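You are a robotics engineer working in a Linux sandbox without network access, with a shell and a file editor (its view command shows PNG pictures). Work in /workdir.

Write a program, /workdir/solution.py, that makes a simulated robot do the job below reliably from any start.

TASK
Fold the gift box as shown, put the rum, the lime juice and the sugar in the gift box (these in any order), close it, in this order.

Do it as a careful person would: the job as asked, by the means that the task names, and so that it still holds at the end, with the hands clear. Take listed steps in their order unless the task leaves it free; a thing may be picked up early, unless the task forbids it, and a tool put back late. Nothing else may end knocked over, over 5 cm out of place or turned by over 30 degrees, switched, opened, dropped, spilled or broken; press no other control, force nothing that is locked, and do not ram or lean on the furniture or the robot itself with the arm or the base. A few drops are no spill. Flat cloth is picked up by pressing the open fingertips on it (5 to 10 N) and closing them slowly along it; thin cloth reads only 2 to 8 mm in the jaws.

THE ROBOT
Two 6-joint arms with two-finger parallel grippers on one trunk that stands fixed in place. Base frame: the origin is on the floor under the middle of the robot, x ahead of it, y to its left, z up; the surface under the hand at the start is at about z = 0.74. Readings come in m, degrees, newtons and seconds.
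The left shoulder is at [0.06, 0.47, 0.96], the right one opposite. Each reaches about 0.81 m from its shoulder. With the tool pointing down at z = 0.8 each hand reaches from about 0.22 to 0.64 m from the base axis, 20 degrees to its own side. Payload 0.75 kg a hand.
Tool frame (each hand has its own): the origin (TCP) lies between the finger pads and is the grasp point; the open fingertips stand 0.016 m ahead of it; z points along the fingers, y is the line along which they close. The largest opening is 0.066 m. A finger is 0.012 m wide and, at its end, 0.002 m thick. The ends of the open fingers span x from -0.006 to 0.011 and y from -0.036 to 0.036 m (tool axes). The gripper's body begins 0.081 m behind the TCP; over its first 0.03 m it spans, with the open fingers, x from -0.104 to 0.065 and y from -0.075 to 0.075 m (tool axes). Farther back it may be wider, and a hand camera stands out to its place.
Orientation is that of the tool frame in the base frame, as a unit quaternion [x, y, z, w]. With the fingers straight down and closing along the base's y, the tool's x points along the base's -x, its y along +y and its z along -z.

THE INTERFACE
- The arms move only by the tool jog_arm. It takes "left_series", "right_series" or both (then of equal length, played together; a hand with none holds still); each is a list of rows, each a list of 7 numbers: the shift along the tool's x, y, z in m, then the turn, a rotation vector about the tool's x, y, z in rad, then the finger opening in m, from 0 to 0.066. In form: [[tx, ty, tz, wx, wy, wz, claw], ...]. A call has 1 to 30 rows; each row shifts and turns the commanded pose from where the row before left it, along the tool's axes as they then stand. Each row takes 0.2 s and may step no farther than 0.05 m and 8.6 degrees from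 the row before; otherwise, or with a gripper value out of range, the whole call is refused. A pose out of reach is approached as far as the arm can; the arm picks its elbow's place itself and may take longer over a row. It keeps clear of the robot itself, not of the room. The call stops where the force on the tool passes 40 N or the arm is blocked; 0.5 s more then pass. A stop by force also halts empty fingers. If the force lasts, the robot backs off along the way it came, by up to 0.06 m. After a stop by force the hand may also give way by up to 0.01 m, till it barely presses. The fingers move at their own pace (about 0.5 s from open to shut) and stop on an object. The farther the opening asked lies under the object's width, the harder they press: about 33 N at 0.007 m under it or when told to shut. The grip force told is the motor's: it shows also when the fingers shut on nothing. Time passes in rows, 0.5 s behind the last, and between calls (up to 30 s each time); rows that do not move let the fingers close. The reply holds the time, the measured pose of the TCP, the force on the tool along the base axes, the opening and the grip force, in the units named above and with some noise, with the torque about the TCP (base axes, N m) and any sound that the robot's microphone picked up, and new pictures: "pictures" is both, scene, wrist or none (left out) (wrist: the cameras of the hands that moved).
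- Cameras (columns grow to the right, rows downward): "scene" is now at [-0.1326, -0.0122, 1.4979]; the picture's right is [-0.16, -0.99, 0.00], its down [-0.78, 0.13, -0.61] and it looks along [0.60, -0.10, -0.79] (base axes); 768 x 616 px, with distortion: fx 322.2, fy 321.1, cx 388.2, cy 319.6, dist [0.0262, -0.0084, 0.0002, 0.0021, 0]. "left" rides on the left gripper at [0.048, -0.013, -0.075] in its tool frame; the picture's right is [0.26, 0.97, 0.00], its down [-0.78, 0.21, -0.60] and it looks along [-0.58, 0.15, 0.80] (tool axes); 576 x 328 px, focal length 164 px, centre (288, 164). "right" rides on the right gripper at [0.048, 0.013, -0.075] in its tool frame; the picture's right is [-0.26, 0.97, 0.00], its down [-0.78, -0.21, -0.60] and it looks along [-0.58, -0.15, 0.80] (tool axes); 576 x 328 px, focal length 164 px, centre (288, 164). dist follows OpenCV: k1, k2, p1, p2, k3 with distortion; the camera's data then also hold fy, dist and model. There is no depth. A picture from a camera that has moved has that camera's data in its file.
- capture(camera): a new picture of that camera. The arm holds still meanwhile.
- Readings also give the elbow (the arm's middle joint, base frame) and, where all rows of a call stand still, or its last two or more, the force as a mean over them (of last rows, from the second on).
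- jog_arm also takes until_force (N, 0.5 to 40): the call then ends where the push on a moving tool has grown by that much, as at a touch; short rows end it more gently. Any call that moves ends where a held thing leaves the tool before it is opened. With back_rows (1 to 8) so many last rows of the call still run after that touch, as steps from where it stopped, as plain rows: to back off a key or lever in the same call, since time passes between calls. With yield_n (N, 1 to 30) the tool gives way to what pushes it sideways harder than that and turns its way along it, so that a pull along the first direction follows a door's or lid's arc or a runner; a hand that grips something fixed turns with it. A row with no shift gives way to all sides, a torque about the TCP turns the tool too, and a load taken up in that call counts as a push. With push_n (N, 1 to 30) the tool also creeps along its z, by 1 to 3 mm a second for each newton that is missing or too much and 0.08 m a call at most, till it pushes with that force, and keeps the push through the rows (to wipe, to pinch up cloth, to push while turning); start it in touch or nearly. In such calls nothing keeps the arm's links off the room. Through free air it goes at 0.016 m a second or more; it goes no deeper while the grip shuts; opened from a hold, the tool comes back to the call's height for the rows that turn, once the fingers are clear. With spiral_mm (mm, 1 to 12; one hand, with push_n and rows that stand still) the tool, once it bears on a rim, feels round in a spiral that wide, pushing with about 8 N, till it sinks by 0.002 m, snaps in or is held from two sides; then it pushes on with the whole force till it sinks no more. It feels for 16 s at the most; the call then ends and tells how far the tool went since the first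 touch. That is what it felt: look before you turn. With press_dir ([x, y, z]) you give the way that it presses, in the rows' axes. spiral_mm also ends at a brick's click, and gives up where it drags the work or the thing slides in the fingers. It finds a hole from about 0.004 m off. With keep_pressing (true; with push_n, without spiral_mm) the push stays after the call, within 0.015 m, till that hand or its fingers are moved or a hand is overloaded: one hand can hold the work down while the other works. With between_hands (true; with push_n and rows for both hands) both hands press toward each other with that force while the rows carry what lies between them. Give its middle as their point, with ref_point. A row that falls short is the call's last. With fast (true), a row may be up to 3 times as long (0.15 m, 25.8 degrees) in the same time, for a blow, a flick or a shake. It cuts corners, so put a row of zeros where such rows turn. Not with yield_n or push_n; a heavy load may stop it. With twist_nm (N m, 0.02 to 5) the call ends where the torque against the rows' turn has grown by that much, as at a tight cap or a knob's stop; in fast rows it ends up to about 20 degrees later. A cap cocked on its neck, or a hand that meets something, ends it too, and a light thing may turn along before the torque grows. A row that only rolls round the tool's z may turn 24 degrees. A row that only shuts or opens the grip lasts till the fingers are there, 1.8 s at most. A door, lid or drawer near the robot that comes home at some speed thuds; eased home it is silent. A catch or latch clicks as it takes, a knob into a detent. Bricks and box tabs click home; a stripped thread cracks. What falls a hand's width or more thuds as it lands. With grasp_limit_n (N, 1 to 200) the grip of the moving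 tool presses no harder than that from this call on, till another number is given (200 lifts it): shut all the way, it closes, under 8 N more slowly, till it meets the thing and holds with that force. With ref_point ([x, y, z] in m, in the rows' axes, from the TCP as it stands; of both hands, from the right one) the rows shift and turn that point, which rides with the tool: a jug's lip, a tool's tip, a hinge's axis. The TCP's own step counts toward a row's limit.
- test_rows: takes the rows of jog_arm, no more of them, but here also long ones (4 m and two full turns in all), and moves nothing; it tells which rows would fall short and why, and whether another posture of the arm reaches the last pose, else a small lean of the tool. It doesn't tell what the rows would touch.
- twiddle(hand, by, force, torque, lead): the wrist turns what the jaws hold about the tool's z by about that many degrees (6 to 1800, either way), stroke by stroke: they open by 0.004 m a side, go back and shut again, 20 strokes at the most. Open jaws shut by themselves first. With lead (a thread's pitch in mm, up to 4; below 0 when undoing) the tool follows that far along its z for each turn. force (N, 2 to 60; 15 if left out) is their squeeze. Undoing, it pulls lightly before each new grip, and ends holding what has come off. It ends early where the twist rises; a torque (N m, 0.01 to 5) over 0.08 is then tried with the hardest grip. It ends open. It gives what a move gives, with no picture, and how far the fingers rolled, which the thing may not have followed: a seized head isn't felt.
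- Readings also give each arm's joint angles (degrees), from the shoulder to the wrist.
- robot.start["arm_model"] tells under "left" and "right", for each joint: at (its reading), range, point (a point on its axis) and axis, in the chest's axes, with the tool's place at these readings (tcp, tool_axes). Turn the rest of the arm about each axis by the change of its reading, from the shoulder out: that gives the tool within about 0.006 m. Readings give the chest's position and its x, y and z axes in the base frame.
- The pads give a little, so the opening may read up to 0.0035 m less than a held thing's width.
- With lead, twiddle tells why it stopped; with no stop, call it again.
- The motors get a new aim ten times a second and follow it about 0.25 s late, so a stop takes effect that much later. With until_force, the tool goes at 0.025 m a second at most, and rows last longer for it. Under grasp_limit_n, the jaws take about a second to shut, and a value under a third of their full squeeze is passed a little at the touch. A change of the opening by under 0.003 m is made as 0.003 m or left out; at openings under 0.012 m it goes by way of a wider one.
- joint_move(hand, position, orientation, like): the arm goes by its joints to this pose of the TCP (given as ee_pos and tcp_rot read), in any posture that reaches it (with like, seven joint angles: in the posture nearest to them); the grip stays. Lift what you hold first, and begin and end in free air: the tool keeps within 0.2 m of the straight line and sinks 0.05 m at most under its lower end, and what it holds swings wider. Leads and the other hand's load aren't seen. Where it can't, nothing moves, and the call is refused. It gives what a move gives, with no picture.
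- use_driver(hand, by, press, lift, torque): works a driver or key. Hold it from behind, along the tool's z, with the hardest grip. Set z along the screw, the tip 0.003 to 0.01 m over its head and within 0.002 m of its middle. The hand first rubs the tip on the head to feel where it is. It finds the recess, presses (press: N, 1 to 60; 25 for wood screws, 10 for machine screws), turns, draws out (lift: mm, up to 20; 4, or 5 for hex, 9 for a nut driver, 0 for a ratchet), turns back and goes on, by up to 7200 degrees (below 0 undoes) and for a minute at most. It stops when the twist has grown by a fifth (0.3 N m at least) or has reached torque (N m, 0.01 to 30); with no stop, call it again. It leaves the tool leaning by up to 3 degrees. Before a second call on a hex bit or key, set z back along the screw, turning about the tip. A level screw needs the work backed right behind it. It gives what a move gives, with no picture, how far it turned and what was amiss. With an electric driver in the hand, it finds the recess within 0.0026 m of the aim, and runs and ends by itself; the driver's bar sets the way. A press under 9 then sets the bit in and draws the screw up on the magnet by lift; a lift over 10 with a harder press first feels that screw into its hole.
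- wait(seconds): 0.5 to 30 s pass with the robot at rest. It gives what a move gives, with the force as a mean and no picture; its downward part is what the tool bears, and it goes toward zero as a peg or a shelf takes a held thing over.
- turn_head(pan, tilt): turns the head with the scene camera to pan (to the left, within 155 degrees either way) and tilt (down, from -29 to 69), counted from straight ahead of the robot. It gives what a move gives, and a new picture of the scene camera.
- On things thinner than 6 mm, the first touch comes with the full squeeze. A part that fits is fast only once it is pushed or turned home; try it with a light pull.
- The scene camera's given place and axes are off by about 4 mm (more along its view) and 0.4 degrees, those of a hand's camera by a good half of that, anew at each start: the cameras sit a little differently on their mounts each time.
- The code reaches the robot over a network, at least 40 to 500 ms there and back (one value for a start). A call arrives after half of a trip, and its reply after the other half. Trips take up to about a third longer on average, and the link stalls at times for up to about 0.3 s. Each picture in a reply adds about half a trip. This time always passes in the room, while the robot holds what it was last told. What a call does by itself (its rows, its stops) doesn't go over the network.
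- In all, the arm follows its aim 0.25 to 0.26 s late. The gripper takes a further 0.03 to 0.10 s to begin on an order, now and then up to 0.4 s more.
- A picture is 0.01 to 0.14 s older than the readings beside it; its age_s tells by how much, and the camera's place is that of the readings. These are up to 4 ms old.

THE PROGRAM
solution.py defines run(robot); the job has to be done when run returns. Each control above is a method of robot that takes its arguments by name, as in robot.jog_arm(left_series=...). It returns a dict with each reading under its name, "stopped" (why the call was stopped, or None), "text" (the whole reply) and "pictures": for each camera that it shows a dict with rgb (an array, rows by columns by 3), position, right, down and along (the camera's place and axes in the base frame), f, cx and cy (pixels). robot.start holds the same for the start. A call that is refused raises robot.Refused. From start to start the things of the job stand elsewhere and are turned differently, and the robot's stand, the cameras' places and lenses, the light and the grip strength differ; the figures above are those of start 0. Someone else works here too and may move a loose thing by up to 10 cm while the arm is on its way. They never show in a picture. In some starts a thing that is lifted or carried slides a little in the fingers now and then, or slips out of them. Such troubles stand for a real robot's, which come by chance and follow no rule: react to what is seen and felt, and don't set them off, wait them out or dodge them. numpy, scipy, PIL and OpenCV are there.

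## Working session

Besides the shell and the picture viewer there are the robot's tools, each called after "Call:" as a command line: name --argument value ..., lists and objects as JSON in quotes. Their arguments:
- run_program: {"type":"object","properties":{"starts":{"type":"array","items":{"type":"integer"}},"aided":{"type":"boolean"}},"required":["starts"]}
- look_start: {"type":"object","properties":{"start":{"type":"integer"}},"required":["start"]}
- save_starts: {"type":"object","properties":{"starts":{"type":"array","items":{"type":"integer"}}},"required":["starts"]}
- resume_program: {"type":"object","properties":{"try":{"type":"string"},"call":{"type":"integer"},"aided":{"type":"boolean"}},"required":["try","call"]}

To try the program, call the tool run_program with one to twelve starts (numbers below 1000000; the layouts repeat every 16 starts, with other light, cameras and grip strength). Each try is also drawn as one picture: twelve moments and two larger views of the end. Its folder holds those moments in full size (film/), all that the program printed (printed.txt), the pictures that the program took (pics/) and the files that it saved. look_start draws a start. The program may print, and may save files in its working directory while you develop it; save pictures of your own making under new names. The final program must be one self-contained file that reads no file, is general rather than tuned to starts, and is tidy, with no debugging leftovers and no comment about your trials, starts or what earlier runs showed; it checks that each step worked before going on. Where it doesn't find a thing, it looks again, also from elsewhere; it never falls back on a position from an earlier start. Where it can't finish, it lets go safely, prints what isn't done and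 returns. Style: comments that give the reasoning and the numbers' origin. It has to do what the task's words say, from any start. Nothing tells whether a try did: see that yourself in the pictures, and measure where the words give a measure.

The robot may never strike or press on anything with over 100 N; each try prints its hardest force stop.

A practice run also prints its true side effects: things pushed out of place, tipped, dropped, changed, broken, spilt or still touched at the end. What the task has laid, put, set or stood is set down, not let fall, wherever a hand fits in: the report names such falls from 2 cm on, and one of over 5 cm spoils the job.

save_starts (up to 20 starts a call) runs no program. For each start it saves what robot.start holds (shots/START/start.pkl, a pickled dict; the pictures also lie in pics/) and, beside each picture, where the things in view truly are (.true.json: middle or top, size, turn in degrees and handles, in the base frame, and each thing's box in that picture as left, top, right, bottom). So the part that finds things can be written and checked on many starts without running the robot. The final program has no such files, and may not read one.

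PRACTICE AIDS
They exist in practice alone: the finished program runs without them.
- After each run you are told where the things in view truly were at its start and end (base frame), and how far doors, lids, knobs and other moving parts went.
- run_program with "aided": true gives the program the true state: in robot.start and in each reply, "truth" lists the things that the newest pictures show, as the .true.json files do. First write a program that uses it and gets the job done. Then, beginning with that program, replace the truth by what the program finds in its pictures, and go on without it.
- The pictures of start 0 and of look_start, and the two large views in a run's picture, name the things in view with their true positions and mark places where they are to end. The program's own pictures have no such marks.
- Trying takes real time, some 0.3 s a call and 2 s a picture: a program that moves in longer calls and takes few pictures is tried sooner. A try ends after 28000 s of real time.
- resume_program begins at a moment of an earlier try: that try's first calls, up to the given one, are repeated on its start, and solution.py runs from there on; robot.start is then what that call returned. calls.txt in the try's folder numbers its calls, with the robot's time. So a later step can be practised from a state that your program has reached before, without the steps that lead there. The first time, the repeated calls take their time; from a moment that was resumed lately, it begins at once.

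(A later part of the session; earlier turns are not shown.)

```bash
cd /workdir; wc dev/*.py; cat dev/mk.sh; cat dev/job.py
```

```text
     9     16    422 dev/an1.py
    30    109   1640 dev/an2.py
    23     60   1431 dev/an3.py
    19     61   1404 dev/an4.py
    25     89   1779 dev/an5.py
    20     68   1287 dev/an6.py
    30     99   1667 dev/base0.py
    13     53    732 dev/bench.py
   109    507   6717 dev/dbg.py
    78    302   4727 dev/dry.py
    67    527   4173 dev/exp.py
   120    335   6860 dev/exp_old.py
    33    103   1662 dev/geo.py
    22     59   1306 dev/it0.py
    17     64    990 dev/it1.py
     9     53    648 dev/it2.py
   115    813   6351 dev/items.py
   832   5326  44029 dev/job.py
   105    623   5032 dev/job_old.py
   325   2079  16610 dev/job_v058.py
   470   2882  23953 dev/job_v075.py
   759   4683  39033 dev/job_v078.py
   817   5144  42690 dev/job_v089.py
    21     47   1085 dev/kin0.py
   270   1308  11338 dev/motion.py
   200    925   8133 dev/motion_old.py
     9     32    468 dev/off.py
    17     85   1115 dev/pick.py
    26     89   1435 dev/replay.py
     3      8    133 dev/run.py
    19     80   1152 dev/sheet.py
   341   2340  17614 dev/vision.py
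   323   2180  16331 dev/vision_v090.py
  5276  31149 273947 total
# usage: mk.sh until [checkpoint rundir-prefix ...]
cd /workdir; cat dev/motion.py dev/vision.py dev/items.py dev/job.py dev/dbg.py dev/run.py > solution.py
python3 - "$@" <<'PY'
import sys,glob,base64,zlib,pickle,ast
blob=[]
for r in sys.argv[3:]:
  for f in sorted(glob.glob('/workdir/runs/%s/ck_%s.pkl'%(r,sys.argv[2]))):
    raw=open(f,'rb').read(); blob.append(base64.b64encode(zlib.compress(raw)).decode()); print(f.split('/')[3],'call',pickle.loads(raw)['n'])
open('/workdir/solution.py','a').write('\nUNTIL=%s\nBLOB=%r\n'%(sys.argv[1],blob)); ast.parse(open('/workdir/solution.py').read())
PY
python3 -c "import runpy; runpy.run_path(\"/workdir/solution.py\")" && python3 -m pyflakes solution.py 2>/dev/null | grep -i undefined


U, V, UP = np.eye(3)
OWN = {"left": 1, "right": -1}
SIDE = {1: "far", -1: "near"}


def spin(axis, degrees):
    return turn(np.asarray(axis, float) * np.radians(degrees))


def spot(x, y, yaw=0.0):
    return frame(spin(UP, yaw), [x, y, TABLE])


def lifted(pose, height):
    return frame(pos=height / 1000 * UP) @ pose


def tool(lean_u, lean_v, az):
    """Orientation with the wrist leaning by these degrees toward +u and +v; the fingers close toward azimuth az."""
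    z = -unit([np.tan(np.radians(lean_u)), np.tan(np.radians(lean_v)), 1])
    y = np.array([np.cos(np.radians(az)), np.sin(np.radians(az)), 0])
    y = unit(y - z * (y @ z))
    return np.c_[np.cross(y, z), y, z]


def astride(out, side, roll, lean):
    """Orientation that closes across a crease: finger `side` is the outer one, the wrist is rolled outward by
    `roll` and leans along the crease (toward UP x out) by `lean` degrees."""
    y = side * out
    return spin(np.cross(UP, out), roll) @ spin(out, -lean) @ np.c_[np.cross(y, -UP), y, -UP]


def heel(rot):
    """From the middle of a fingertip to its lower corner (mm)."""
    return rot[:, 0] * np.clip(2.5 - 100 * rot[2, 0], -6, 11)


def radial(out, degrees, r, off=0.0):
    """The point r along a panel that is folded up by this angle, and off its middle plane on the outer side."""
    c, s = np.cos(np.radians(degrees)), np.sin(np.radians(degrees))
    return out * (r * c + off * s) + UP * (r * s - off * c)


def need(condition, otherwise):
    if not condition:
        raise Stop(otherwise)


class Bench:
    """What all steps share: places in the box's axes, looking, parking, and moving the box."""

    def __init__(self, robot):
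        self.robot, self.body = robot, Body(robot)
        self.arms, self.eye = self.body.arms, Tracker(self.body)
        self.edge = 0.25

    def at(self, place, rot):
        """Pose for a place (mm) and an orientation in the box's axes."""
        return self.eye.box @ frame(rot, np.array(place, float) / 1000)

    def on(self, panel, place, rot, angles):
        """Pose that rides on a panel, given in the flat blank's coordinates (mm), for these changed angles."""
        return folded(self.eye.box, self.eye.angles | angles)[panel] @ frame(rot, np.array(place, float) / 1000)

    def where(self, hand):
        return apply(inverse(self.eye.box), self.arms[hand].pose[:3, 3]) * 1000

    def force(self, force):
        return self.eye.box[:3, :3] @ np.asarray(force, float)

    def holds(self, hand, least, most):
        return least < self.arms[hand].width * 1000 < most

    def rise(self, hand, height):
        pose = self.arms[hand].aim
        if pose[2, 3] < TABLE + height / 1000 - 0.002:
            self.body.move(hand, [frame(pose[:3, :3], [*pose[:2, 3], TABLE + height / 1000])], 0.015)

    def over(self, hand, pose, opening, height=85):
        """Brings the hand over a pose, above the walls."""
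        self.rise(hand, height)
        self.body.swing(hand, frame(pose[:3, :3], [*pose[:2, 3], TABLE + height / 1000]), opening / 1000)

    def park(self, hand, x=0.33, y=0.42):
        pose = frame(tool(0, 0, 90), [x, OWN[hand] * y, TABLE + 0.22])
        if gap(self.arms[hand].aim, pose)[0] > 0.03:
            self.rise(hand, 110)
            self.body.swing(hand, pose)

    def release(self, hand, by=12):
        self.body.grip(hand, min(OPEN, self.arms[hand].width + by / 1000), grasp_limit_n=200)

    def withdraw(self):
        """Lets go and takes both hands away, each first backward along its fingers."""
        self.body.carrying = False
        for hand in ("right", "left"):
            arm = self.arms[hand]
            for move in (lambda: self.release(hand, 45) if arm.width > 0.001 else None,
                         lambda: self.body.move(hand, [arm.aim @ frame(pos=-0.04 * UP)], 0.01), lambda: self.park(hand)):
                try:
                    move()
                except Stop as stop:
                    print("on the way back:", stop)

    def settle(self, hand, pose, within=0.0012):
        """Corrects for where the joints' friction left the hand."""
        arm = self.arms[hand]
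        self.body.move(hand, [pose], 0.008)
        for _ in range(2):
            miss = pose[:3, 3] - arm.pose[:3, 3]
            if np.linalg.norm(miss[:2]) < within:
                break
            self.body.move(hand, [frame(pos=miss * [0.8, 0.8, 0]) @ arm.aim] * 2)

    def look(self, camera, options=({},)):
        self.eye.loosen()
        seen = self.eye.look(camera, None, 3, options) or self.eye.look("scene", None, 3, options)
        need(seen, "the box isn't seen where it was")

    def gauge(self, camera, panel, angles):
        """Measures a crease that may stand near any of these angles."""
        self.look(camera, [{panel: angle} for angle in angles])
        return self.eye.angles[panel]

    def locate(self):
        """Finds the box anew, from other places of the hands and the head if need be."""
        yaws = np.degrees(yaw_of(self.eye.box)) + np.arange(-48, 49, 4)
        for x, y, pan in ((0.33, 0.42, 0), (0.25, 0.6, 12), (0.45, 0.62, -12)):
            for hand in HANDS:
                self.park(hand, x, y)
            self.robot.turn_head(pan=pan, tilt=55)
            if self.eye.search(yaws):
                return
        raise Stop("the box isn't found")

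    def calibrate(self):
        """Shows the blank to each hand's camera in six postures, which tells the joints' zero errors."""
        for hand, s in OWN.items():
            seen = 0
            for x, y, z, lean_u, lean_v, az in ((300, 130, 150, 15, 0, 50), (340, 220, 120, 0, 0, 0), (350, 100, 110, 0, 30, 0),
                                                (400, 130, 110, -25, 10, 80), (430, 180, 100, 0, 10, 20), (330, 40, 100, -10, 35, -20)):
                self.body.swing(hand, frame(tool(lean_u, s * lean_v, 90 + s * (az - 90)), [x / 1000, s * y / 1000, TABLE + z / 1000]), OPEN)
                seen += self.eye.look(hand, tries=6)
            self.park(hand)
            need(seen >= 3, f"the {hand} camera doesn't show the blank")
        view = self.eye.capture("scene")
        self.edge = table_edge(view, self.eye.camera("scene", view, self.eye.state))

    def hold(self, hand, u, v, lean_u=-10, lean_v=30, force=10):
        """Pins the board down with the shut fingers."""
        rot = tool(lean_u, OWN[hand] * lean_v, 90)
        pose = self.at(np.array([u, v, 3.0]) - heel(rot), rot)
        self.over(hand, pose, 0)
        self.body.move(hand, [lifted(pose, 10)], 0.012)
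        self.body.move(hand, [pose], 0.003, push=-3 * UP)
        self.body.press(hand, -force * UP)

    def slide(self, goal, force=6):
        """Drags the blank to the goal pose with a fingertip of each hand."""
        for within in (0.012, 0.012, 0.015, 0.018, 0.02):
            shift, angle = gap(self.eye.box, goal)
            if shift < within and angle < 5:
                return
            for hand, v in (("left", 130), ("right", -200)):
                x = apply(self.eye.box, v / 1000 * V)[0]
                self.hold(hand, np.clip((0.38 - x) * 1000, -60, 60), v, lean_u=0, lean_v=15, force=force)
            start, tips = self.eye.box, {hand: arm.aim for hand, arm in self.arms.items()}
            n = int(np.clip(max(shift / 0.006, angle / 1.5), 4, 30))
            shifts = [blend(start, goal, s) @ inverse(start) for s in np.linspace(0, 1, n + 1)[1:]]
            drag = lambda tip: 0.4 * unit((shifts[-1] @ tip - tip)[:3, 3]) - UP
            self.body.together(**{hand: ([m @ tip for m in shifts], [force * drag(tip)] * n) for hand, tip in tips.items()})
            self.eye.place(goal)
            self.eye.loosen(0.01, 0.04)
            for hand in HANDS:
                self.park(hand)
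            self.look("scene")
        raise Stop("the blank doesn't slide to its place")

    def take_front(self):
        """The left hand grips the double front wall."""
        pose = lambda: self.at([0, 93.3, 14], astride(V, 1, 0, 0))
        if not (self.holds("left", 6, 11) and gap(self.arms["left"].pose, pose())[0] < 0.015):
            self.over("left", pose(), 40)
            self.look("left")
            self.body.move("left", [pose()], 0.01)
            self.body.grip("left", 0, 5, grasp_limit_n=200)
            need(self.holds("left", 6, 11), "the fingers missed the front wall")

    def carry(self, goal):
        """Drags the box by its front wall, and keeps hold of it."""
        self.take_front()
        grip = inverse(self.eye.box) @ self.arms["left"].aim
        goal = frame(goal[:3, :3], [*goal[:2, 3], self.eye.box[2, 3]])
        self.body.move("left", [blend(self.eye.box, goal, s) @ grip for s in np.linspace(0, 1, 4 + int(gap(self.eye.box, goal)[1] / 3))[1:]], 0.01)
        self.eye.place(self.arms["left"].pose @ inverse(grip))

    def work_place(self, x=0.362, inside=0.09, y=0.07):
        """Where the box lies for the work: at x, but with its middle this far inside the table's edge."""
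        return spot(max(x, self.edge + inside), y)

    def first_place(self):
        """The near side is folded farther out, where its ear lies on the table and the hand clears the robot's plate."""
        return self.work_place(0.398, 0.135, 0.075)


class Tray(Bench):
    """Folds the sides, the ears and the front wall."""

    def pinch(self, su, hover, squeeze, inward, down=11, upto=42):
        """Lifts a flat side: one finger presses the floor by the crease, the other takes the side's edge and rolls up."""
        hand, arm, body = "left", self.arms["left"], self.body
        out, side, edge, opening = su * U, 1, np.array([su * 144.7, 74, 0]), 61
        rot = lambda tilt: spin(np.cross(UP, out), tilt) @ astride(out, side, 0, 0)
        # Places are those of the outer fingertip.
        pose = lambda place, tilt: self.at(place - side * opening / 2 * rot(tilt)[:, 1], rot(tilt))
        tip = lambda finger: apply(inverse(self.eye.box) @ arm.pose, finger * side * arm.width / 2 * V) * 1000
        self.over(hand, pose(edge, 0), opening, 75)
        body.move(hand, [pose(edge + 12 * out + 35 * UP, 0)], 0.012, grasp_limit_n=200)
        self.look(hand)
        opening = arm.width * 1000

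        def touch(place, tilt, force):
            body.move(hand, [pose(place, tilt)], 0.003, push=-3 * UP)
            body.press(hand, -force * UP, 3)

        self.settle(hand, pose(edge + 1 * out + 10 * UP, 0))
        touch(edge + 1 * out + 2 * UP, 0, 6)
        board = tip(-1)[2]
        log('      inner', tip(-1), tip(1))
        body.move(hand, [pose(edge + 7 * out + 8 * UP, 6)], 0.004)
        touch(edge + 7 * out - UP, 6, 6)
        table = tip(1)[2]
        log('      outer', tip(-1), tip(1))
        body.move(hand, [pose(edge - 2 * out + table * UP, 6)], 0.002, push=self.force(-2 * UP - 4 * out))
        log('      slid', tip(-1), tip(1))
        level, trim = np.degrees(np.arcsin((board - table - hover) / opening)), 0.0
        for _ in range(4):
            body.move(hand, [pose(tip(1) * [1, 1, 0] + (table + hover) * UP, level + trim)] * 2, push=self.force(-down * UP - 2 * out))
            miss = level - np.degrees(np.arcsin((tip(-1) - tip(1))[2] / opening))
            log('      set', tip(-1), tip(1), level, '%.2f' % miss, arm.force)
            if abs(miss) < 0.25:
                break
            trim += miss
        body.press(hand, self.force(-down * UP - inward * out), 1)
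        body.grip(hand, 0, 6, grasp_limit_n=squeeze)
        log('      shut', tip(-1), tip(1), arm.width * 1000)
        if self.holds(hand, 48, 65):
            pivot, opening, angles = tip(-1), arm.width * 1000, np.linspace(0, upto, 15)[1:]
            body.trace(hand, [pose(pivot + 2 * np.sin(np.radians(t)) * UP + radial(out, t - level, opening), level + trim - t) for t in angles],
                       [self.force(-down * (1 - t / 150) * UP - inward * (1 - t / 80) * out) for t in angles])
        log('      rolled', tip(-1), tip(1), arm.force, arm.width * 1000); snap('      roll')
        body.move(hand, [lifted(arm.aim, 6)] * 2, opening=min(OPEN, arm.width + 0.006), grasp_limit_n=200)
        body.grip(hand, OPEN, 1)
        body.move(hand, [self.at([*self.where(hand)[:2], 70], rot(-0.6 * upto))], 0.012)

    def sweep(self, hand, panel, crease, width, upto, roll, lean, dwell=1.0):
        """Folds a panel along the box's side, whose edge stands off the table, with the inner face of the outer finger."""
        body, su = self.body, int(np.sign(crease[0]))
        out, side, crease = su * U, -su * OWN[hand], np.array([*crease, 1.5])

        def pose(angle, start, shift=np.zeros(3)):
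            rho = np.interp(angle, [50, 130], [roll, 0])
            rot = astride(out, side, rho, lean)
            depth = np.clip((radial(out, start, width, 1.5)[2] - 2) / np.cos(np.radians(roll)), 6, 15)
            tip = radial(out, angle, width, 1.5) - np.interp(angle, [min(start, 65), 70], [depth, 11]) * radial(out, max(angle, 90 - rho), 1)
            return self.at(crease + tip + shift - heel(rot) - 33 * side * rot[:, 1], rot)

        def push(angle):
< truncated lines 317-608 >
..., (su * 87.2, -270), 45.2, 160, 10, -su * 12, 3)
        need(self.gauge("right", wing, (74, 94)) > 85, "the wing doesn't stay upright")

    def at_back_wall(self, angle, shift=np.zeros(3)):
        tip = np.array([0, -96.7, 1.5]) + radial(-V, angle, 52.9, 3) - np.interp(angle, [45, 90], [24, 14]) * radial(-V, max(angle, 62), 1)
        return self.behind(tip + shift)

    def raise_back_wall(self):
        body, hand = self.body, "right"
        self.park(hand)
        self.eye.expect(4, {"lid": 5})
        tipped, held = self.lift_lid(183, 92)
        body.move(hand, [tipped @ self.behind([0, v, z], 50) for v, z in ((-148, 140), (-152, 40))], 0.012)
        body.move(hand, [tipped @ self.at_back_wall(0, s * V) for s in (-22, 2)], 0.006)
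        angles = np.arange(0, 93, 2.5)
        body.trace(hand, [tipped @ self.at_back_wall(a) for a in angles],
                   [self.force(radial(-V, a + 90, 1 + a / 30) + np.interp(a, [30, 70], [3, 0]) * V) for a in angles])
        self.robot.wait(seconds=20)
        body.move(hand, [tipped @ self.at_back_wall(a) for a in np.arange(90, 19, -6)] + [tipped @ self.behind([0, -260, 40])])
        body.move("left", [held] * 3)
        self.park(hand)
        self.look("scene", [{"back wall": wall, "lid": lid} for wall, lid in ((48, 36), (5, 40), (25, 36), (0, 5))])
        need(self.eye.angles["back wall"] + self.eye.angles["lid"] > 65, "the back wall doesn't stay up")

    def on_lid(self, wall, lid, reach=12, off=0.0):
        """The shut right fingertips stand on the lid's outer face, this far from its crease."""
        tip = apply(folded(np.eye(4), {"back wall": wall, "lid": lid})["lid"], np.array([0, -149.6 - reach, -2 - off]) / 1000)
        return self.behind(tip * 1000, np.interp(wall + lid, [90, 180], [55, 30]))

    def lid_push(self, stations):
        """The right hand's path through stations: angles of back wall and lid, push forward and down (N)."""
        return [self.on_lid(wall, lid) for wall, lid, _, _ in stations], [self.force(ahead * V - down * UP) for _, _, ahead, down in stations]

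    def close(self):
        body = self.body
        self.carry(self.work_place())
        self.release("left", 30)
        self.rise("left", 90)

        def corner(gape, reach, roll, opening):
            rot = astride(V, 1, max(roll - gape, -4), 0)
            tip = np.array([0, -100.4, 54.3]) + radial(V, gape, reach, -1.5) - 2.5 * rot[:, 0]
            return box @ frame(rot, (tip + opening / 2 * rot[:, 1]) / 1000)

        box = self.eye.box
        body.swing("left", corner(9, 228, 45, 0), 0)
        self.eye.loosen(0.005, 0.05)
        self.look("left")
        box = self.eye.box
        body.move("left", [corner(-4, 212, 40, 0), corner(-4, 200.5, 40, 0)], 0.008)
        now = lambda: (self.eye.angles["back wall"], self.eye.angles["lid"])
        body.swing("right", lifted(self.on_lid(*now(), off=60), 30), 0)
        self.look("right")
        wall, lid = now()
        body.move("right", [self.on_lid(wall, lid, off=10)], 0.01)
        pushed = (86, 52, 2, 3)
        body.trace("right", *self.lid_push(np.vstack([np.linspace((wall, lid, 0, 0), (85, lid, 2, 0), 14), np.linspace((85, lid, 2, 0), pushed, 6)])))
        snap('      raised'); log('        ', self.where("right"))
        body.move("left", [corner(gape, 228, 38, 0) for gape in (0, 18, 36, 52)], 0.02)
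        snap('      left up')
        body.move("left", [corner(52, 162, 38, 66)], opening=OPEN)
        last = (52, 162, 38, 66)
        for grip, back, down, push, rows in (((22, 156, 38, 66), 0, 0.5, (86, 72, 2, 4), 14), ((19, 146, 42, 39), 3, 1, (87, 74, 4, 7), 6),
                                             ((9, 146, 42, 39), 3, 2, (88, 83, 5, 8), 10), ((8, 146, 20, 45), 0, 2, (88, 84, 4, 8), 6),
                                             ((6, 150, 6, 60), 0, 3, (88, 86, 4, 8), 4), ((-0.5, 153, 0, 60), 0, 6, (90, 91, 7, 10), 10)):
            self.arms["left"].opening = grip[3] / 1000
            body.together(left=([corner(*step) for step in np.linspace(last, grip, rows + 1)[1:]], [self.force(-back * V - down * UP)] * rows),
                          right=self.lid_push(np.linspace(pushed, push, rows + 1)[1:]))
            last, pushed = grip, push
            snap('      %s' % (grip,)); log('        ', self.where("left"), self.where("right"), self.arms["left"].force, self.arms["right"].force)
            need(self.arms["left"].pose[2, 3] < corner(*grip)[2, 3] + 0.012, "the lid doesn't go down")
        body.move("right", [self.on_lid(90, 90)] * 3, push=-3 * UP)
        body.move("right", [self.on_lid(90, 90, off=10)], 0.002)
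        body.move("right", [self.on_lid(90, 90, -30, 60)], 0.01)
        snap('      right off')
        body.move("left", [corner(0, 153, 0, 60), corner(4, 153, 4, 60)], 0.002)
        for hand in HANDS:
            self.park(hand)
        snap('      parked')
        self.robot.wait(seconds=10)
        self.look("scene", [{"back wall": wall, "lid": lid} for wall, lid in ((89, 91), (86, 75), (55, 42), (47, 36))])
        need(self.eye.angles["back wall"] + self.eye.angles["lid"] > 175, "the lid doesn't stay shut")


class Job(Lid):
    """Handles the things, and runs the steps."""

    def __init__(self, robot):
        super().__init__(robot)
        self.attempt, self.done, self.things = 0, set(), {}

    def survey(self, item):
        """Finds a thing with the scene camera, with the hands moved out of the way if need be."""
        for x, y in ((0.33, 0.42), (0.25, 0.25), (0.27, 0.62), (0.5, 0.6)):
            for hand in HANDS:
                self.park(hand, x, y)
            view = self.eye.capture("scene")
            camera = self.eye.camera("scene", view, self.eye.state)
            score, pose = max((item.find(view, camera, (0.49, s * 0.33), (0.28, 0.33)) for s in (1, -1)), key=lambda found: found[0])
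            if score > item.least:
                self.things[item] = pose
                return
        raise Stop(f"the {item.name} isn't found")

    def in_reach(self, hand, *poses):
        postures = (self.arms[hand].posture(pose) for pose in poses)
        return all(q is not None and q[2] > np.radians(22) and q[4] > np.radians(15) and abs(q[5]) < np.radians(160) for q in postures)

    @staticmethod
    def grip_on(item, roll, lean, az):
        """The fingers' pose in the thing's axes: by its heavy part, 12 mm down its sides."""
        return frame(tool(roll, lean, az), np.array([0, -10 * bool(item.marks), item.height - 12]) / 1000)

    def pick(self, hand, item, grip):
        body, pose = self.body, self.things[item]
        self.over(hand, pose @ grip, 66, 110)
        for height in (95, 45):
            for _ in range(3):
                body.move(hand, [lifted(pose @ grip, height)], 0.015, grasp_limit_n=200)
                view = self.eye.capture(hand)
                camera = self.eye.camera(hand, view, self.eye.state)
                score, seen = item.refine(view, camera, pose)
                if score < item.least:
                    score, seen = item.find(view, camera, pose[:2, 3], (0.12, 0.12))
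                need(score > item.least - 0.05, f"the {item.name} isn't under the hand")
                if not item.marks and gap(seen, pose)[1] > 90:
                    seen = seen @ frame(spin(UP, 180))
                (shift, angle), pose = gap(seen, pose), seen
                self.things[item] = pose
                need(angle < 60, f"the {item.name} lies another way round")
                if shift < 0.02 and angle < 10:
                    break
        self.settle(hand, lifted(pose @ grip, 22), 0.002)
        body.move(hand, [pose @ grip], 0.005)
        body.grip(hand, 0, 6, grasp_limit_n=22)
        need(self.holds(hand, item.width - 6, item.width + 4), f"the fingers missed the {item.name}")
        body.carrying = True

    def convey(self, hand, goal):
        """Along a straight line, turning about the upright the way round that the wrist allows."""
        arm = self.arms[hand]
        start, q = arm.aim, arm.goal + arm.error
        angle, end = yaw_of(goal @ inverse(start)), arm.posture(goal)
        need(end is not None, f"the {hand} hand can't reach {goal[:3, 3].round(3)}")
        wrist = (end - q)[[0, 5]] @ arm.axes[[0, 5], 2]
        angle += 2 * np.pi * round((wrist - angle) / (2 * np.pi))
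        turned = lambda s: frame(turn([0, 0, s * angle]) @ start[:3, :3], blend(start, goal, s)[:3, 3])
        self.body.move(hand, [turned(s) for s in np.linspace(0, 1, int(abs(angle) / 0.1) + 2)[1:-1]] + [goal], 0.015)

    def set_down(self, hand, item, pose):
        self.settle(hand, lifted(pose, 25), 0.002)
        self.body.move(hand, [lifted(pose, -1.5)] * 3, 0.004)
        self.body.carrying = False
        self.body.grip(hand, item.width / 1000 + 0.007, 4, grasp_limit_n=200)
        self.body.move(hand, [lifted(pose, 25), lifted(pose, 75)], 0.008)

    def in_the_way(self, item, pose):
        """Whether the blank or the hands would meet a thing that lies here while the box is folded."""
        corners = apply(pose, item.corners)
        if ((corners[:, 0] < 0.575) & (corners[:, 1] > -0.41) & (corners[:, 1] < 0.385)).any():
            return True
        for s in np.linspace(0, 1, 6):
            u, v, _ = apply(inverse(blend(self.eye.box, self.first_place(), s)), corners).T * 1000
            if ((np.abs(u) < 160) & (v > -395) & (v < 225)).any() and s > 0:
                return True
        return False

    def shift(self, item):
        """Lays a thing on a free spot at the side, well in reach."""
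        pose = self.things[item]
        hand = "left" if pose[1, 3] > 0 else "right"
        others = [other[:2, 3] for thing, other in self.things.items() if thing is not item]
        goals = [spot(x, OWN[hand] * y, yaw) for x in np.arange(max(0.32, self.edge + 0.07), 0.54, 0.03)
                 for y in np.arange(0.44, 0.57, 0.02) for yaw in np.degrees(yaw_of(pose)) + np.arange(-90, 91, 30)]
        goals = [g for g in goals if all(np.linalg.norm(g[:2, 3] - other) > 0.135 for other in others) and not self.in_the_way(item, g)]
        goals.sort(key=lambda g: gap(g, pose) @ np.array([1, 0.001]))
        grips = (self.grip_on(item, roll, lean, az) for roll in (0, 8, -8) for lean in (0, 12, -12, 24, -24, 36, -36, 45, -45) for az in (0, 180))
        for grip in grips:
            if self.in_reach(hand, pose @ grip, lifted(pose @ grip, 100)):
                goal = next((g for g in goals[:40] if self.in_reach(hand, g @ grip, lifted(g @ grip, 75))), None)
                if goal is not None:
                    break
        else:
            raise Stop(f"the {item.name} is out of reach")
        self.pick(hand, item, grip)
        self.rise(hand, 45)
        self.convey(hand, lifted(goal @ grip, 35))
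        self.set_down(hand, item, goal @ grip)
        self.things[item] = goal

    def clear_table(self):
        for item in ITEMS:
            self.survey(item)
        for _ in range(2 * len(ITEMS)):
            blocking = [item for item in ITEMS if self.in_the_way(item, self.things[item])]
            if not blocking:
                return
            self.shift(blocking[0])
            self.survey(blocking[0])
        raise Stop("a thing stays in the way")

    def turn_box(self):
        """Turns the open box to face the robot, so that both hands can come in low over its sides."""
        self.park("right")
        goal = spot(self.work_place()[0, 3], -0.02, 90)
        for _ in range(3):
            self.carry(goal)
            self.release("left", 25)
            self.park("left")
            self.eye.loosen(0.008, 0.08)
            self.look("scene")
            if gap(self.eye.box, goal)[0] < 0.02 and gap(self.eye.box, goal)[1] < 8:
                return
        raise Stop("the box doesn't turn")

    def load(self, item):
        self.survey(item)
        for _ in range(2):
            pose = self.things[item]
            hand = "left" if pose[1, 3] > self.eye.box[1, 3] else "right"
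            goal = lambda: self.eye.box @ item.place
            ways = [(self.grip_on(item, 0, -8, az), flip) for az in ((0, 180) if item.marks else (0,)) for flip in ((0,) if item.marks else (0, 180))]
            ways = [(grip, flip) for grip, flip in ways if self.in_reach(
                hand, goal() @ grip, *(lifted(pose @ frame(spin(UP, flip)) @ grip, z) for z in (0, 100)))]
            if ways:
                break
            self.shift(item)
        need(ways, f"the {item.name} is out of reach")
        grip, flip = ways[0]
        self.things[item] = pose @ frame(spin(UP, flip))
        self.pick(hand, item, grip)
        held = lambda: inverse(self.eye.box) @ goal() @ grip
        beside = lambda u, z: self.at([u, 25, held()[2, 3] * 1000 + z], held()[:3, :3])
        self.rise(hand, 45)
        self.convey(hand, beside(OWN[hand] * 185, 32))
        self.body.move(hand, [beside(OWN[hand] * 170, 64), beside(held()[0, 3] * 1000, 64), lifted(goal() @ grip, 64)], 0.012)
        self.look(hand)
        self.set_down(hand, item, goal() @ grip)
        self.body.move(hand, [beside(held()[0, 3] * 1000, 100)], 0.012)
        view = self.eye.capture(hand)
        score, pose = item.refine(view, self.eye.camera(hand, view, self.eye.state), goal(), TABLE + BOARD)
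        self.body.move(hand, [beside(OWN[hand] * 185, 100)])
        need(score > item.least - 0.1, f"the {item.name} isn't seen in the box")
        self.things[item] = pose

    def steps(self):
        return [("find the blank", self.locate), ("calibrate the hands", self.calibrate), ("clear the table", self.clear_table),
                *((f"fold the {SIDE[su]} side", partial(self.fold_side, su)) for su in (-1, 1)),
                ("tuck the front ears", partial(self.tuck_ears, 1)), ("tuck the back ears", partial(self.tuck_ears, -1)),
                ("fold the front wall", self.fold_front),
                *((f"crease the {SIDE[su]} back ear", partial(self.flatten_ear, su)) for su in SIDE),
                ("raise the lid", self.raise_lid),
                *((f"fold the {SIDE[su]} wing", partial(self.fold_wing, su)) for su in SIDE),
                ("fold the flap", self.fold_flap),
                *((f"crease the {SIDE[su]} wing", partial(self.crease_wing, su)) for su in SIDE),
                ("raise the back wall", self.raise_back_wall), ("turn the box", self.turn_box),
                *((f"put in the {item.name}", partial(self.load, item)) for item in ITEMS),
                ("close the box", self.close)]

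    def do(self, name, action, tries=5):
        """Tries a step till its checks pass; between tries the hands go away and the box is found anew."""
        for self.attempt in range(tries):
            try:
                if self.attempt:
                    self.locate()
                action()
                return True
            except (Stop, self.robot.Refused) as stop:
                print(f"{name}: {stop}")
                self.withdraw()
        return False
```

```bash
cd /workdir; sed -n 255,555p dev/job.py
```

```text
        body.grip(hand, OPEN, 1)
        body.move(hand, [self.at([*self.where(hand)[:2], 70], rot(-0.6 * upto))], 0.012)

    def sweep(self, hand, panel, crease, width, upto, roll, lean, dwell=1.0):
        """Folds a panel along the box's side, whose edge stands off the table, with the inner face of the outer finger."""
        body, su = self.body, int(np.sign(crease[0]))
        out, side, crease = su * U, -su * OWN[hand], np.array([*crease, 1.5])

        def pose(angle, start, shift=np.zeros(3)):
            rho = np.interp(angle, [50, 130], [roll, 0])
            rot = astride(out, side, rho, lean)
            depth = np.clip((radial(out, start, width, 1.5)[2] - 2) / np.cos(np.radians(roll)), 6, 15)
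            tip = radial(out, angle, width, 1.5) - np.interp(angle, [min(start, 65), 70], [depth, 11]) * radial(out, max(angle, 90 - rho), 1)
            return self.at(crease + tip + shift - heel(rot) - 33 * side * rot[:, 1], rot)

        def push(angle):
            return self.force(radial(out, angle + 90, 1.2 + angle / 40) - out * np.interp(angle, [35, 70], [3, 0]))

        self.over(hand, pose(25, 25, 10 * out), 66, 90)
        body.move(hand, [pose(25, 25, 10 * out + 60 * UP)], 0.012, grasp_limit_n=200)
        self.look(hand)
        start = min(self.eye.angles[panel], 65)
        body.move(hand, [pose(start, start, 10 * out + 25 * UP), pose(start, start, 10 * out), pose(start, start, 2 * out)], 0.006)
        body.move(hand, [pose(start, start)] * 3, push=push(start))
        angles = np.arange(start, upto + 1, 3)[1:]
        body.trace(hand, [pose(a, start) for a in angles], [push(a) for a in angles])
        # The board resists more toward the end, and the soft arm lags by that: push on till the finger is there.
        for more in (1.6, 2.2, 2.8, 0):
            lag = 1000 * (self.arms[hand].pose - pose(angles[-1], start))[2, 3]
            snap('      swept'); log('        lag', lag, self.where(hand), self.arms[hand].force)
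            if lag < 3.5 or self.arms[hand].force[2] > 24 or not more:
                break
            body.move(hand, [pose(angles[-1], start)] * 2, push=more * push(angles[-1]))
        self.robot.wait(seconds=dwell)
        body.move(hand, [pose(a, start) for a in np.arange(upto, min(70, upto - 30), -9)])
        self.rise(hand, 90)

    def gauge_side(self, su):
        """Measures a side's angle from over the floor, where its edge shifts most against the table as it rises."""
        names = [SIDE[su] + part for part in (" side", " front ear", " back ear")]
        self.over("left", self.at([su * 35, 85, 0], astride(su * U, -su, 0, 0)), 66, 80)
        self.look("left", [dict(zip(names, (wall, ear, ear))) for wall, ear in ((0, 0), (12, 0), (24, 0), (55, 0), (84, -10), (92, -40))])
        return self.eye.angles[names[0]]

    def fold_side(self, su):
        wall = SIDE[su] + " side"
        roll, lean = (10, 20) if su > 0 else (8, 0)
        self.slide(self.first_place() if su < 0 else self.work_place(inside=0.055, y=0.085))
        self.hold("right", -su * 10, -85, -su * 8, force=15)
        stand = self.gauge_side(su) if self.attempt else 0
        for hover, squeeze, inward in ((0.2, 9, 5), (0.0, 11, 6), (0.5, 8, 7), (0.2, 12, 5), (0.0, 9, 8)):
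            if stand < 14:
                self.pinch(su, hover, squeeze, inward)
            else:
                self.sweep("left", wall, (su * 91.5, 50), 53.2, 168, roll, lean)
            stand = self.gauge_side(su)
            if stand > 84:
                return
        raise Stop("the side doesn't stand")

    def tuck_ear(self, su, sv):
        """Takes an ear of a standing side by its faces and swings it inward."""
        body, wall = self.body, SIDE[su] + " side"
        ear, hand = SIDE[su] + (" front ear" if sv > 0 else " back ear"), "left" if sv > 0 else "right"
        lean = (-5, -6) if su > 0 > sv else (0, 0)

        def pose(stand, angle):
            panel = folded(np.eye(4), {wall: stand, ear: angle})[ear]
            place = apply(panel, np.array([su * 131.5, sv * 129.1, 1.5]) / 1000) * 1000
            return self.at(place, tool(*lean, np.degrees(np.arctan2(*(-su * sv * panel[1::-1, 2])))))

        self.over(hand, pose(self.eye.angles[wall], self.eye.angles[ear]), 55)
        self.look(hand, [{ear: a} for a in (-30, 0, 30, 75)] if self.attempt else [{}])
        stand, start = self.eye.angles[wall], self.eye.angles[ear]
        body.move(hand, [lifted(pose(stand, start), 25), pose(stand, start)], 0.01, opening=0.045)
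        body.grip(hand, 0, 6, grasp_limit_n=6)
        need(self.holds(hand, 1, 8), "the fingers missed the ear")
        self.eye.expect(4, {ear: 75})
        lean_out = lambda a: np.interp(a, [50, 110], [min(stand, 80), min(stand, 86)])
        body.move(hand, [pose(lean_out(a), a) for a in np.arange(start, 148, 5)])
        need(self.holds(hand, 1, 8), "the ear slipped from the fingers")
        body.move(hand, [pose(min(stand, 88), a) for a in np.arange(145, 79, -5)])
        self.release(hand, 22)
        self.rise(hand, 85)

    def tuck_ears(self, sv):
        """One hand pins the far end of the blank while the other tucks both ears of its own end."""
        self.slide(self.work_place(inside=0.055, y=0.08))
        pinning = "right" if sv > 0 else "left"
        self.park("left" if sv > 0 else "right")
        self.hold(pinning, 0, -sv * 125)
        for su in (1, -1):
            if (su, sv) not in self.done:
                self.tuck_ear(su, sv)
                self.done.add((su, sv))

    def front_pose(self, v, z, roll, opening=0.0, lean=0.0):
        """The inner fingertip of the left hand is at (v, z)."""
        rot = astride(V, 1, roll, -lean)
        return self.at(np.array([12, v, z]) + rot[:, 1] * opening / 2, rot)

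    def take_near_side(self):
        rot = astride(-U, -1, 0, 22)
        pose = lambda stand, back=0: self.at(np.array([-91.5, -15, 1.5]) + radial(-U, stand, 37.2) - back * rot[:, 2], rot)
        self.over("right", pose(self.eye.angles["near side"], 45), 50)
        self.look("right")
        stand = self.eye.angles["near side"]
        self.body.move("right", [pose(stand, 30), pose(stand)], 0.01, opening=0.035)
        self.body.grip("right", 0, 6, grasp_limit_n=200)
        need(self.holds("right", 1, 6), "the fingers missed the near side")
        self.body.move("right", [pose(90)] * 2)
        return pose(90)

    def lift_front(self):
        """Raises the straight front wall by its end; gives the way on for the left hand."""
        body, pose = self.body, self.front_pose
        tip = lambda a: np.array([0, 96.7, 1.5]) + radial(V, a, 111, 4) - np.interp(a, [10, 60, 90], [8, 13, 20]) * radial(V, max(a, 72), 1)
        self.over("left", pose(228, 35, 35), 0, 125)
        body.move("left", [pose(228, 35, 35)], 0.012)
        self.look("left")
        start = self.eye.angles["front wall"]
        held = self.take_near_side()
        if start < 20:
            # Lifted by its side, the blank lets a fingertip under the wall's end.
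            body.move("left", [pose(222, 4, 35)], 0.008)
            body.move("right", [lifted(held, 30)], 0.006)
            body.move("left", [pose(212, 3, 35), pose(203, 6, 35)], 0.003)
            body.move("right", [held], 0.005)
        body.press("right", -8 * UP)
        body.move("left", [pose(*tip(a)[1:], np.interp(a, [50, 90], [35, 22])) for a in np.arange(max(10, start - 25), 91, 2.5)],
                  push=self.force(-2 * V))
        return (84, 92, 22, 0), (70, 86, 22, 20), (60, 74, 22, 48), (56, 60, 22, 48)

    def catch_front(self):
        """Comes down astride a front wall that has sprung half open; gives the way on for the left hand."""
        self.take_near_side()
        self.body.press("right", -8 * UP)
        self.over("left", self.front_pose(90, 100, 35, 66), 66, 100)
        self.look("left")
        return (90, 78, 35, 66), (80, 72, 35, 60), (62, 60, 25, 52)

    def fold_front(self):
        body, pose, creases = self.body, self.front_pose, ("front wall", "wall top", "inner wall")
        self.slide(self.work_place())
        self.park("right")
        way = self.lift_front() if self.eye.angles["inner wall"] < 35 else self.catch_front()
        self.eye.expect(6, dict(zip(creases, (52, 34, 72))))
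        clicks = body.clicks
        for place in (*way, (58, 47, 18, 44), (62, 35, 10, 38, 7), (68, 24, 4, 32, 14), (74, 18, 0, 28, 20)):
            body.move("left", [pose(*place)], 0.004, opening=place[3] / 1000)
            if place[1]<40: snap('      way %s'%(place,), "left"); log('        ', self.where("left"), self.arms["left"].force)
        # The tabs scrape over the floor and jam there, unless the inner finger lifts the wall a little as it pushes.
        for _ in range(3):
            body.grip("left", 0, 4, grasp_limit_n=200); snap('      shut', "left")
            body.move("left", [pose(86, self.where("left")[2] + 5, 8, 12, 20)] * 4); snap('      lifted', "left")
            if self.holds("left", 6, 10):
                break
            body.grip("left", 0.027)
            body.move("left", [pose(78, 10, 0, 27, 20)], 0.004)
        need(self.holds("left", 6, 10), "the inner wall isn't between the fingers")
        body.move("left", [pose(88.5, self.where("left")[2] - 3, -2, 9, 20)] * 4); snap('      low', "left")
        self.release("right", 25)
        sprung = dict(self.eye.angles), dict(self.eye.unsure)
        self.eye.expect(0, dict(zip(creases, (90, 82, 99))) | {f"{s} {p}": 90 for s in SIDE.values() for p in ("side", "front ear")})
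        try:
            if body.clicks < clicks + 2:
                self.press_ridge(clicks + 2)
        except Stop:
            self.eye.angles, self.eye.unsure = sprung
            raise
        self.park("right")
        self.release("left", 25)
        self.rise("left", 85)

    def press_ridge(self, clicks):
        """While the left hand holds the tabs over their slots, a right fingertip presses them home."""
        body, rot = self.body, tool(-6, -24, 0)
        ridge = lambda: self.at(np.array([-68, 90.5, 57]) - 2.5 * rot[:, 0], rot)
        self.over("right", ridge(), 0, 95)
        self.eye.loosen(0.006, 0.03)
        self.look("right")
        self.settle("right", lifted(ridge(), 8))
        body.grip("left", 0, 2, grasp_limit_n=8)
        body.move("right", [ridge()], 0.003, push=-4 * UP)
        for force in (9, 12, 14):
            body.press("right", -force * UP); snap('      press %d' % force, "left"); log('        ', self.where("right"), self.arms["right"].force, self.arms["left"].width * 1000)
            if body.clicks >= clicks:
                break
        body.move("right", [lifted(ridge(), 15), frame(pos=self.force([0, -0.06, 0.05])) @ ridge()], 0.008)
        need(body.clicks >= clicks, "the tabs didn't click home")

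    def flatten_ear(self, su):
        """Pushes a back ear on till it lies against its side."""
        body, hand, rot = self.body, "right", astride(-V, -1, 30, 0)

        def pose(angle):
            along = np.array([-su * np.sin(np.radians(angle)), -np.cos(np.radians(angle)), 0])
            centre = np.array([su * 91.5, -93.1, 53]) + 42 * along - 10 * su * np.cross(along, UP)
            return self.at(centre + 15 * rot[:, 2] - 2.5 * rot[:, 0], rot)

        self.carry(self.work_place())
        self.over(hand, pose(50), 0)
        self.look(hand)
        body.move(hand, [pose(50)], 0.01)
        angles = np.arange(55, 176, 5)
        body.trace(hand, [pose(a) for a in angles], [self.force(su * np.clip((a - 150) / 10, 0, 1) * U) for a in angles])
        self.robot.wait(seconds=3)
        body.move(hand, [pose(a) for a in np.arange(175, 69, -10)] + [lifted(pose(70), 45)])
        self.eye.expect(0, {SIDE[su] + " back ear": 100})


class Lid(Tray):
    """Folds the wings, the flap and the back wall, and closes the box."""

    def tipped(self, degrees):
        """Change of the box's pose when it is tipped forward about its front edge."""
        edge = self.at([0, 98.2, 0], np.eye(3))
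        return edge @ frame(spin(U, -degrees)) @ inverse(edge)

    def behind(self, tip, roll=45):
        """The shut right fingertips are at this place, with the wrist leaning back."""
        rot = astride(-V, -1, roll, 0)
        return self.at(np.array(tip) - 2.5 * rot[:, 0], rot)

    def under_lid(self, length, angle):
        return self.behind(np.array([0, -149.6, 1.5]) + radial(-V, angle, length, 3) - 25 * radial(-V, max(angle, 65), 1), 42)

    def lift_lid(self, length, upto):
        """Tips the box and lifts the lid's end with the right fingers; gives the tipping and the left hand's level pose."""
        body, hand = self.body, "right"
        self.carry(self.work_place())
        held, start = self.arms["left"].aim, self.eye.angles["lid"] - 3
        first = lambda: frame(pos=self.force(-0.03 * V)) @ self.tipped(8) @ self.under_lid(length, start)
        self.rise(hand, 110)
        body.swing(hand, lifted(first(), 70), 0)
        self.look(hand)
        tipped = self.tipped(8)
        body.move("left", [tipped @ held], 0.02)
        body.move(hand, [first(), tipped @ self.under_lid(length, start)], 0.01)
        body.move(hand, [tipped @ self.under_lid(length, a) for a in np.arange(start, upto + 1, 2.5)])
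        return tipped, held

    def raise_lid(self):
        body = self.body
        tipped, held = self.lift_lid(227, 120)
        self.robot.wait(seconds=10)
        body.move("right", [tipped @ self.under_lid(227, a) for a in np.arange(120, 35, -5)])
        body.move("right", [frame(pos=self.force([0, -0.05, 0.02])) @ self.arms["right"].aim])
        body.move("left", [held] * 3)
        self.eye.expect(3, {"back wall": 0, "flap": 0})
        need(self.gauge("scene", "lid", (5, 30, 54)) > 35, "the lid doesn't stay up")

    def fold_wing(self, su):
        body, hand, wing = self.body, "right", SIDE[su] + " wing"
        rot = spin(UP, su * (15 + 5 * su)) @ np.c_[-U, UP, V]
        pose = lambda a, back=0: self.on(wing, [su * 121, -304 - back, 1.5], rot, {wing: a})
        self.take_front()
        body.swing(hand, pose(self.eye.angles[wing], 90), 0.05)
        self.eye.expect(4, {"lid": self.eye.angles["lid"]})
        self.look(hand, [{wing: a} for a in (0, 35, 74)] if self.attempt else [{}])
        start = self.eye.angles[wing]
        body.move(hand, [pose(start)], 0.012)
        body.grip(hand, 0, 4, grasp_limit_n=200)
        need(self.holds(hand, 0.8, 6), "the fingers missed the wing")
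        self.eye.expect(6, {wing: 74})
        body.move(hand, [pose(a) for a in np.arange(start, 141, 5)])
        self.robot.wait(seconds=2)
        need(self.holds(hand, 0.8, 6), "the wing slipped from the fingers")
        body.move(hand, [pose(a) for a in np.arange(140, 70, -6)])
        body.grip(hand, 0.03, 2)
        body.move(hand, [pose(70, 90)], 0.015)

    def fold_flap(self):
        body, hand = self.body, "right"
        pose = lambda lid, flap, back=0: self.on("flap", [0, -358 - back, 1.5], np.c_[-U, UP, V], {"lid": lid, "flap": flap})
        now = lambda: np.array([self.eye.angles["lid"], self.eye.angles["flap"]])
        self.take_front()
        body.swing(hand, pose(*now(), 55), 0.05)
        self.eye.expect(4, {"lid": self.eye.angles["lid"]})
        self.look(hand)
        body.move(hand, [pose(*now())], 0.012)
        body.grip(hand, 0, 4, grasp_limit_n=200)
        need(self.holds(hand, 0.8, 6), "the fingers missed the flap")
        stations = [now(), (30, 50), (2, 110), (2, 85)]
        for a, b in zip(stations, stations[1:]):
            body.move(hand, [pose(*step) for step in np.linspace(a, b, int(np.abs(np.subtract(a, b)).max() / 3) + 2)[1:]])
        need(self.holds(hand, 0.8, 6), "the flap slipped from the fingers")
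        # The outer finger stays on the flap while the inner one lifts away.
        rot = astride(-V, -1, 3, 0)
        swept = lambda angle, opening: self.at(np.array([0, -332.6, 1.5]) + radial(-V, angle, 33, 1.5) + opening / 2 * rot[:, 1], rot)
        body.move(hand, [swept(88, 3)], 0.004)
        body.move(hand, [swept(92, 66)], 0.011, opening=OPEN)
        angles = np.arange(92, 143, 3)
        body.trace(hand, [swept(a, 66) for a in angles], [self.force(radial(-V, a + 90, 1.2 + a / 40)) for a in angles])
        self.robot.wait(seconds=1)
        body.move(hand, [swept(a, 66) for a in np.arange(140, 79, -8)])
        self.rise(hand, 120)
        self.eye.expect(4, {"lid": 7, "back wall": -1, "flap": 82})

    def crease_wing(self, su):
        """Folds a standing wing nearly flat on the lid, while the left hand pins the lid."""
```

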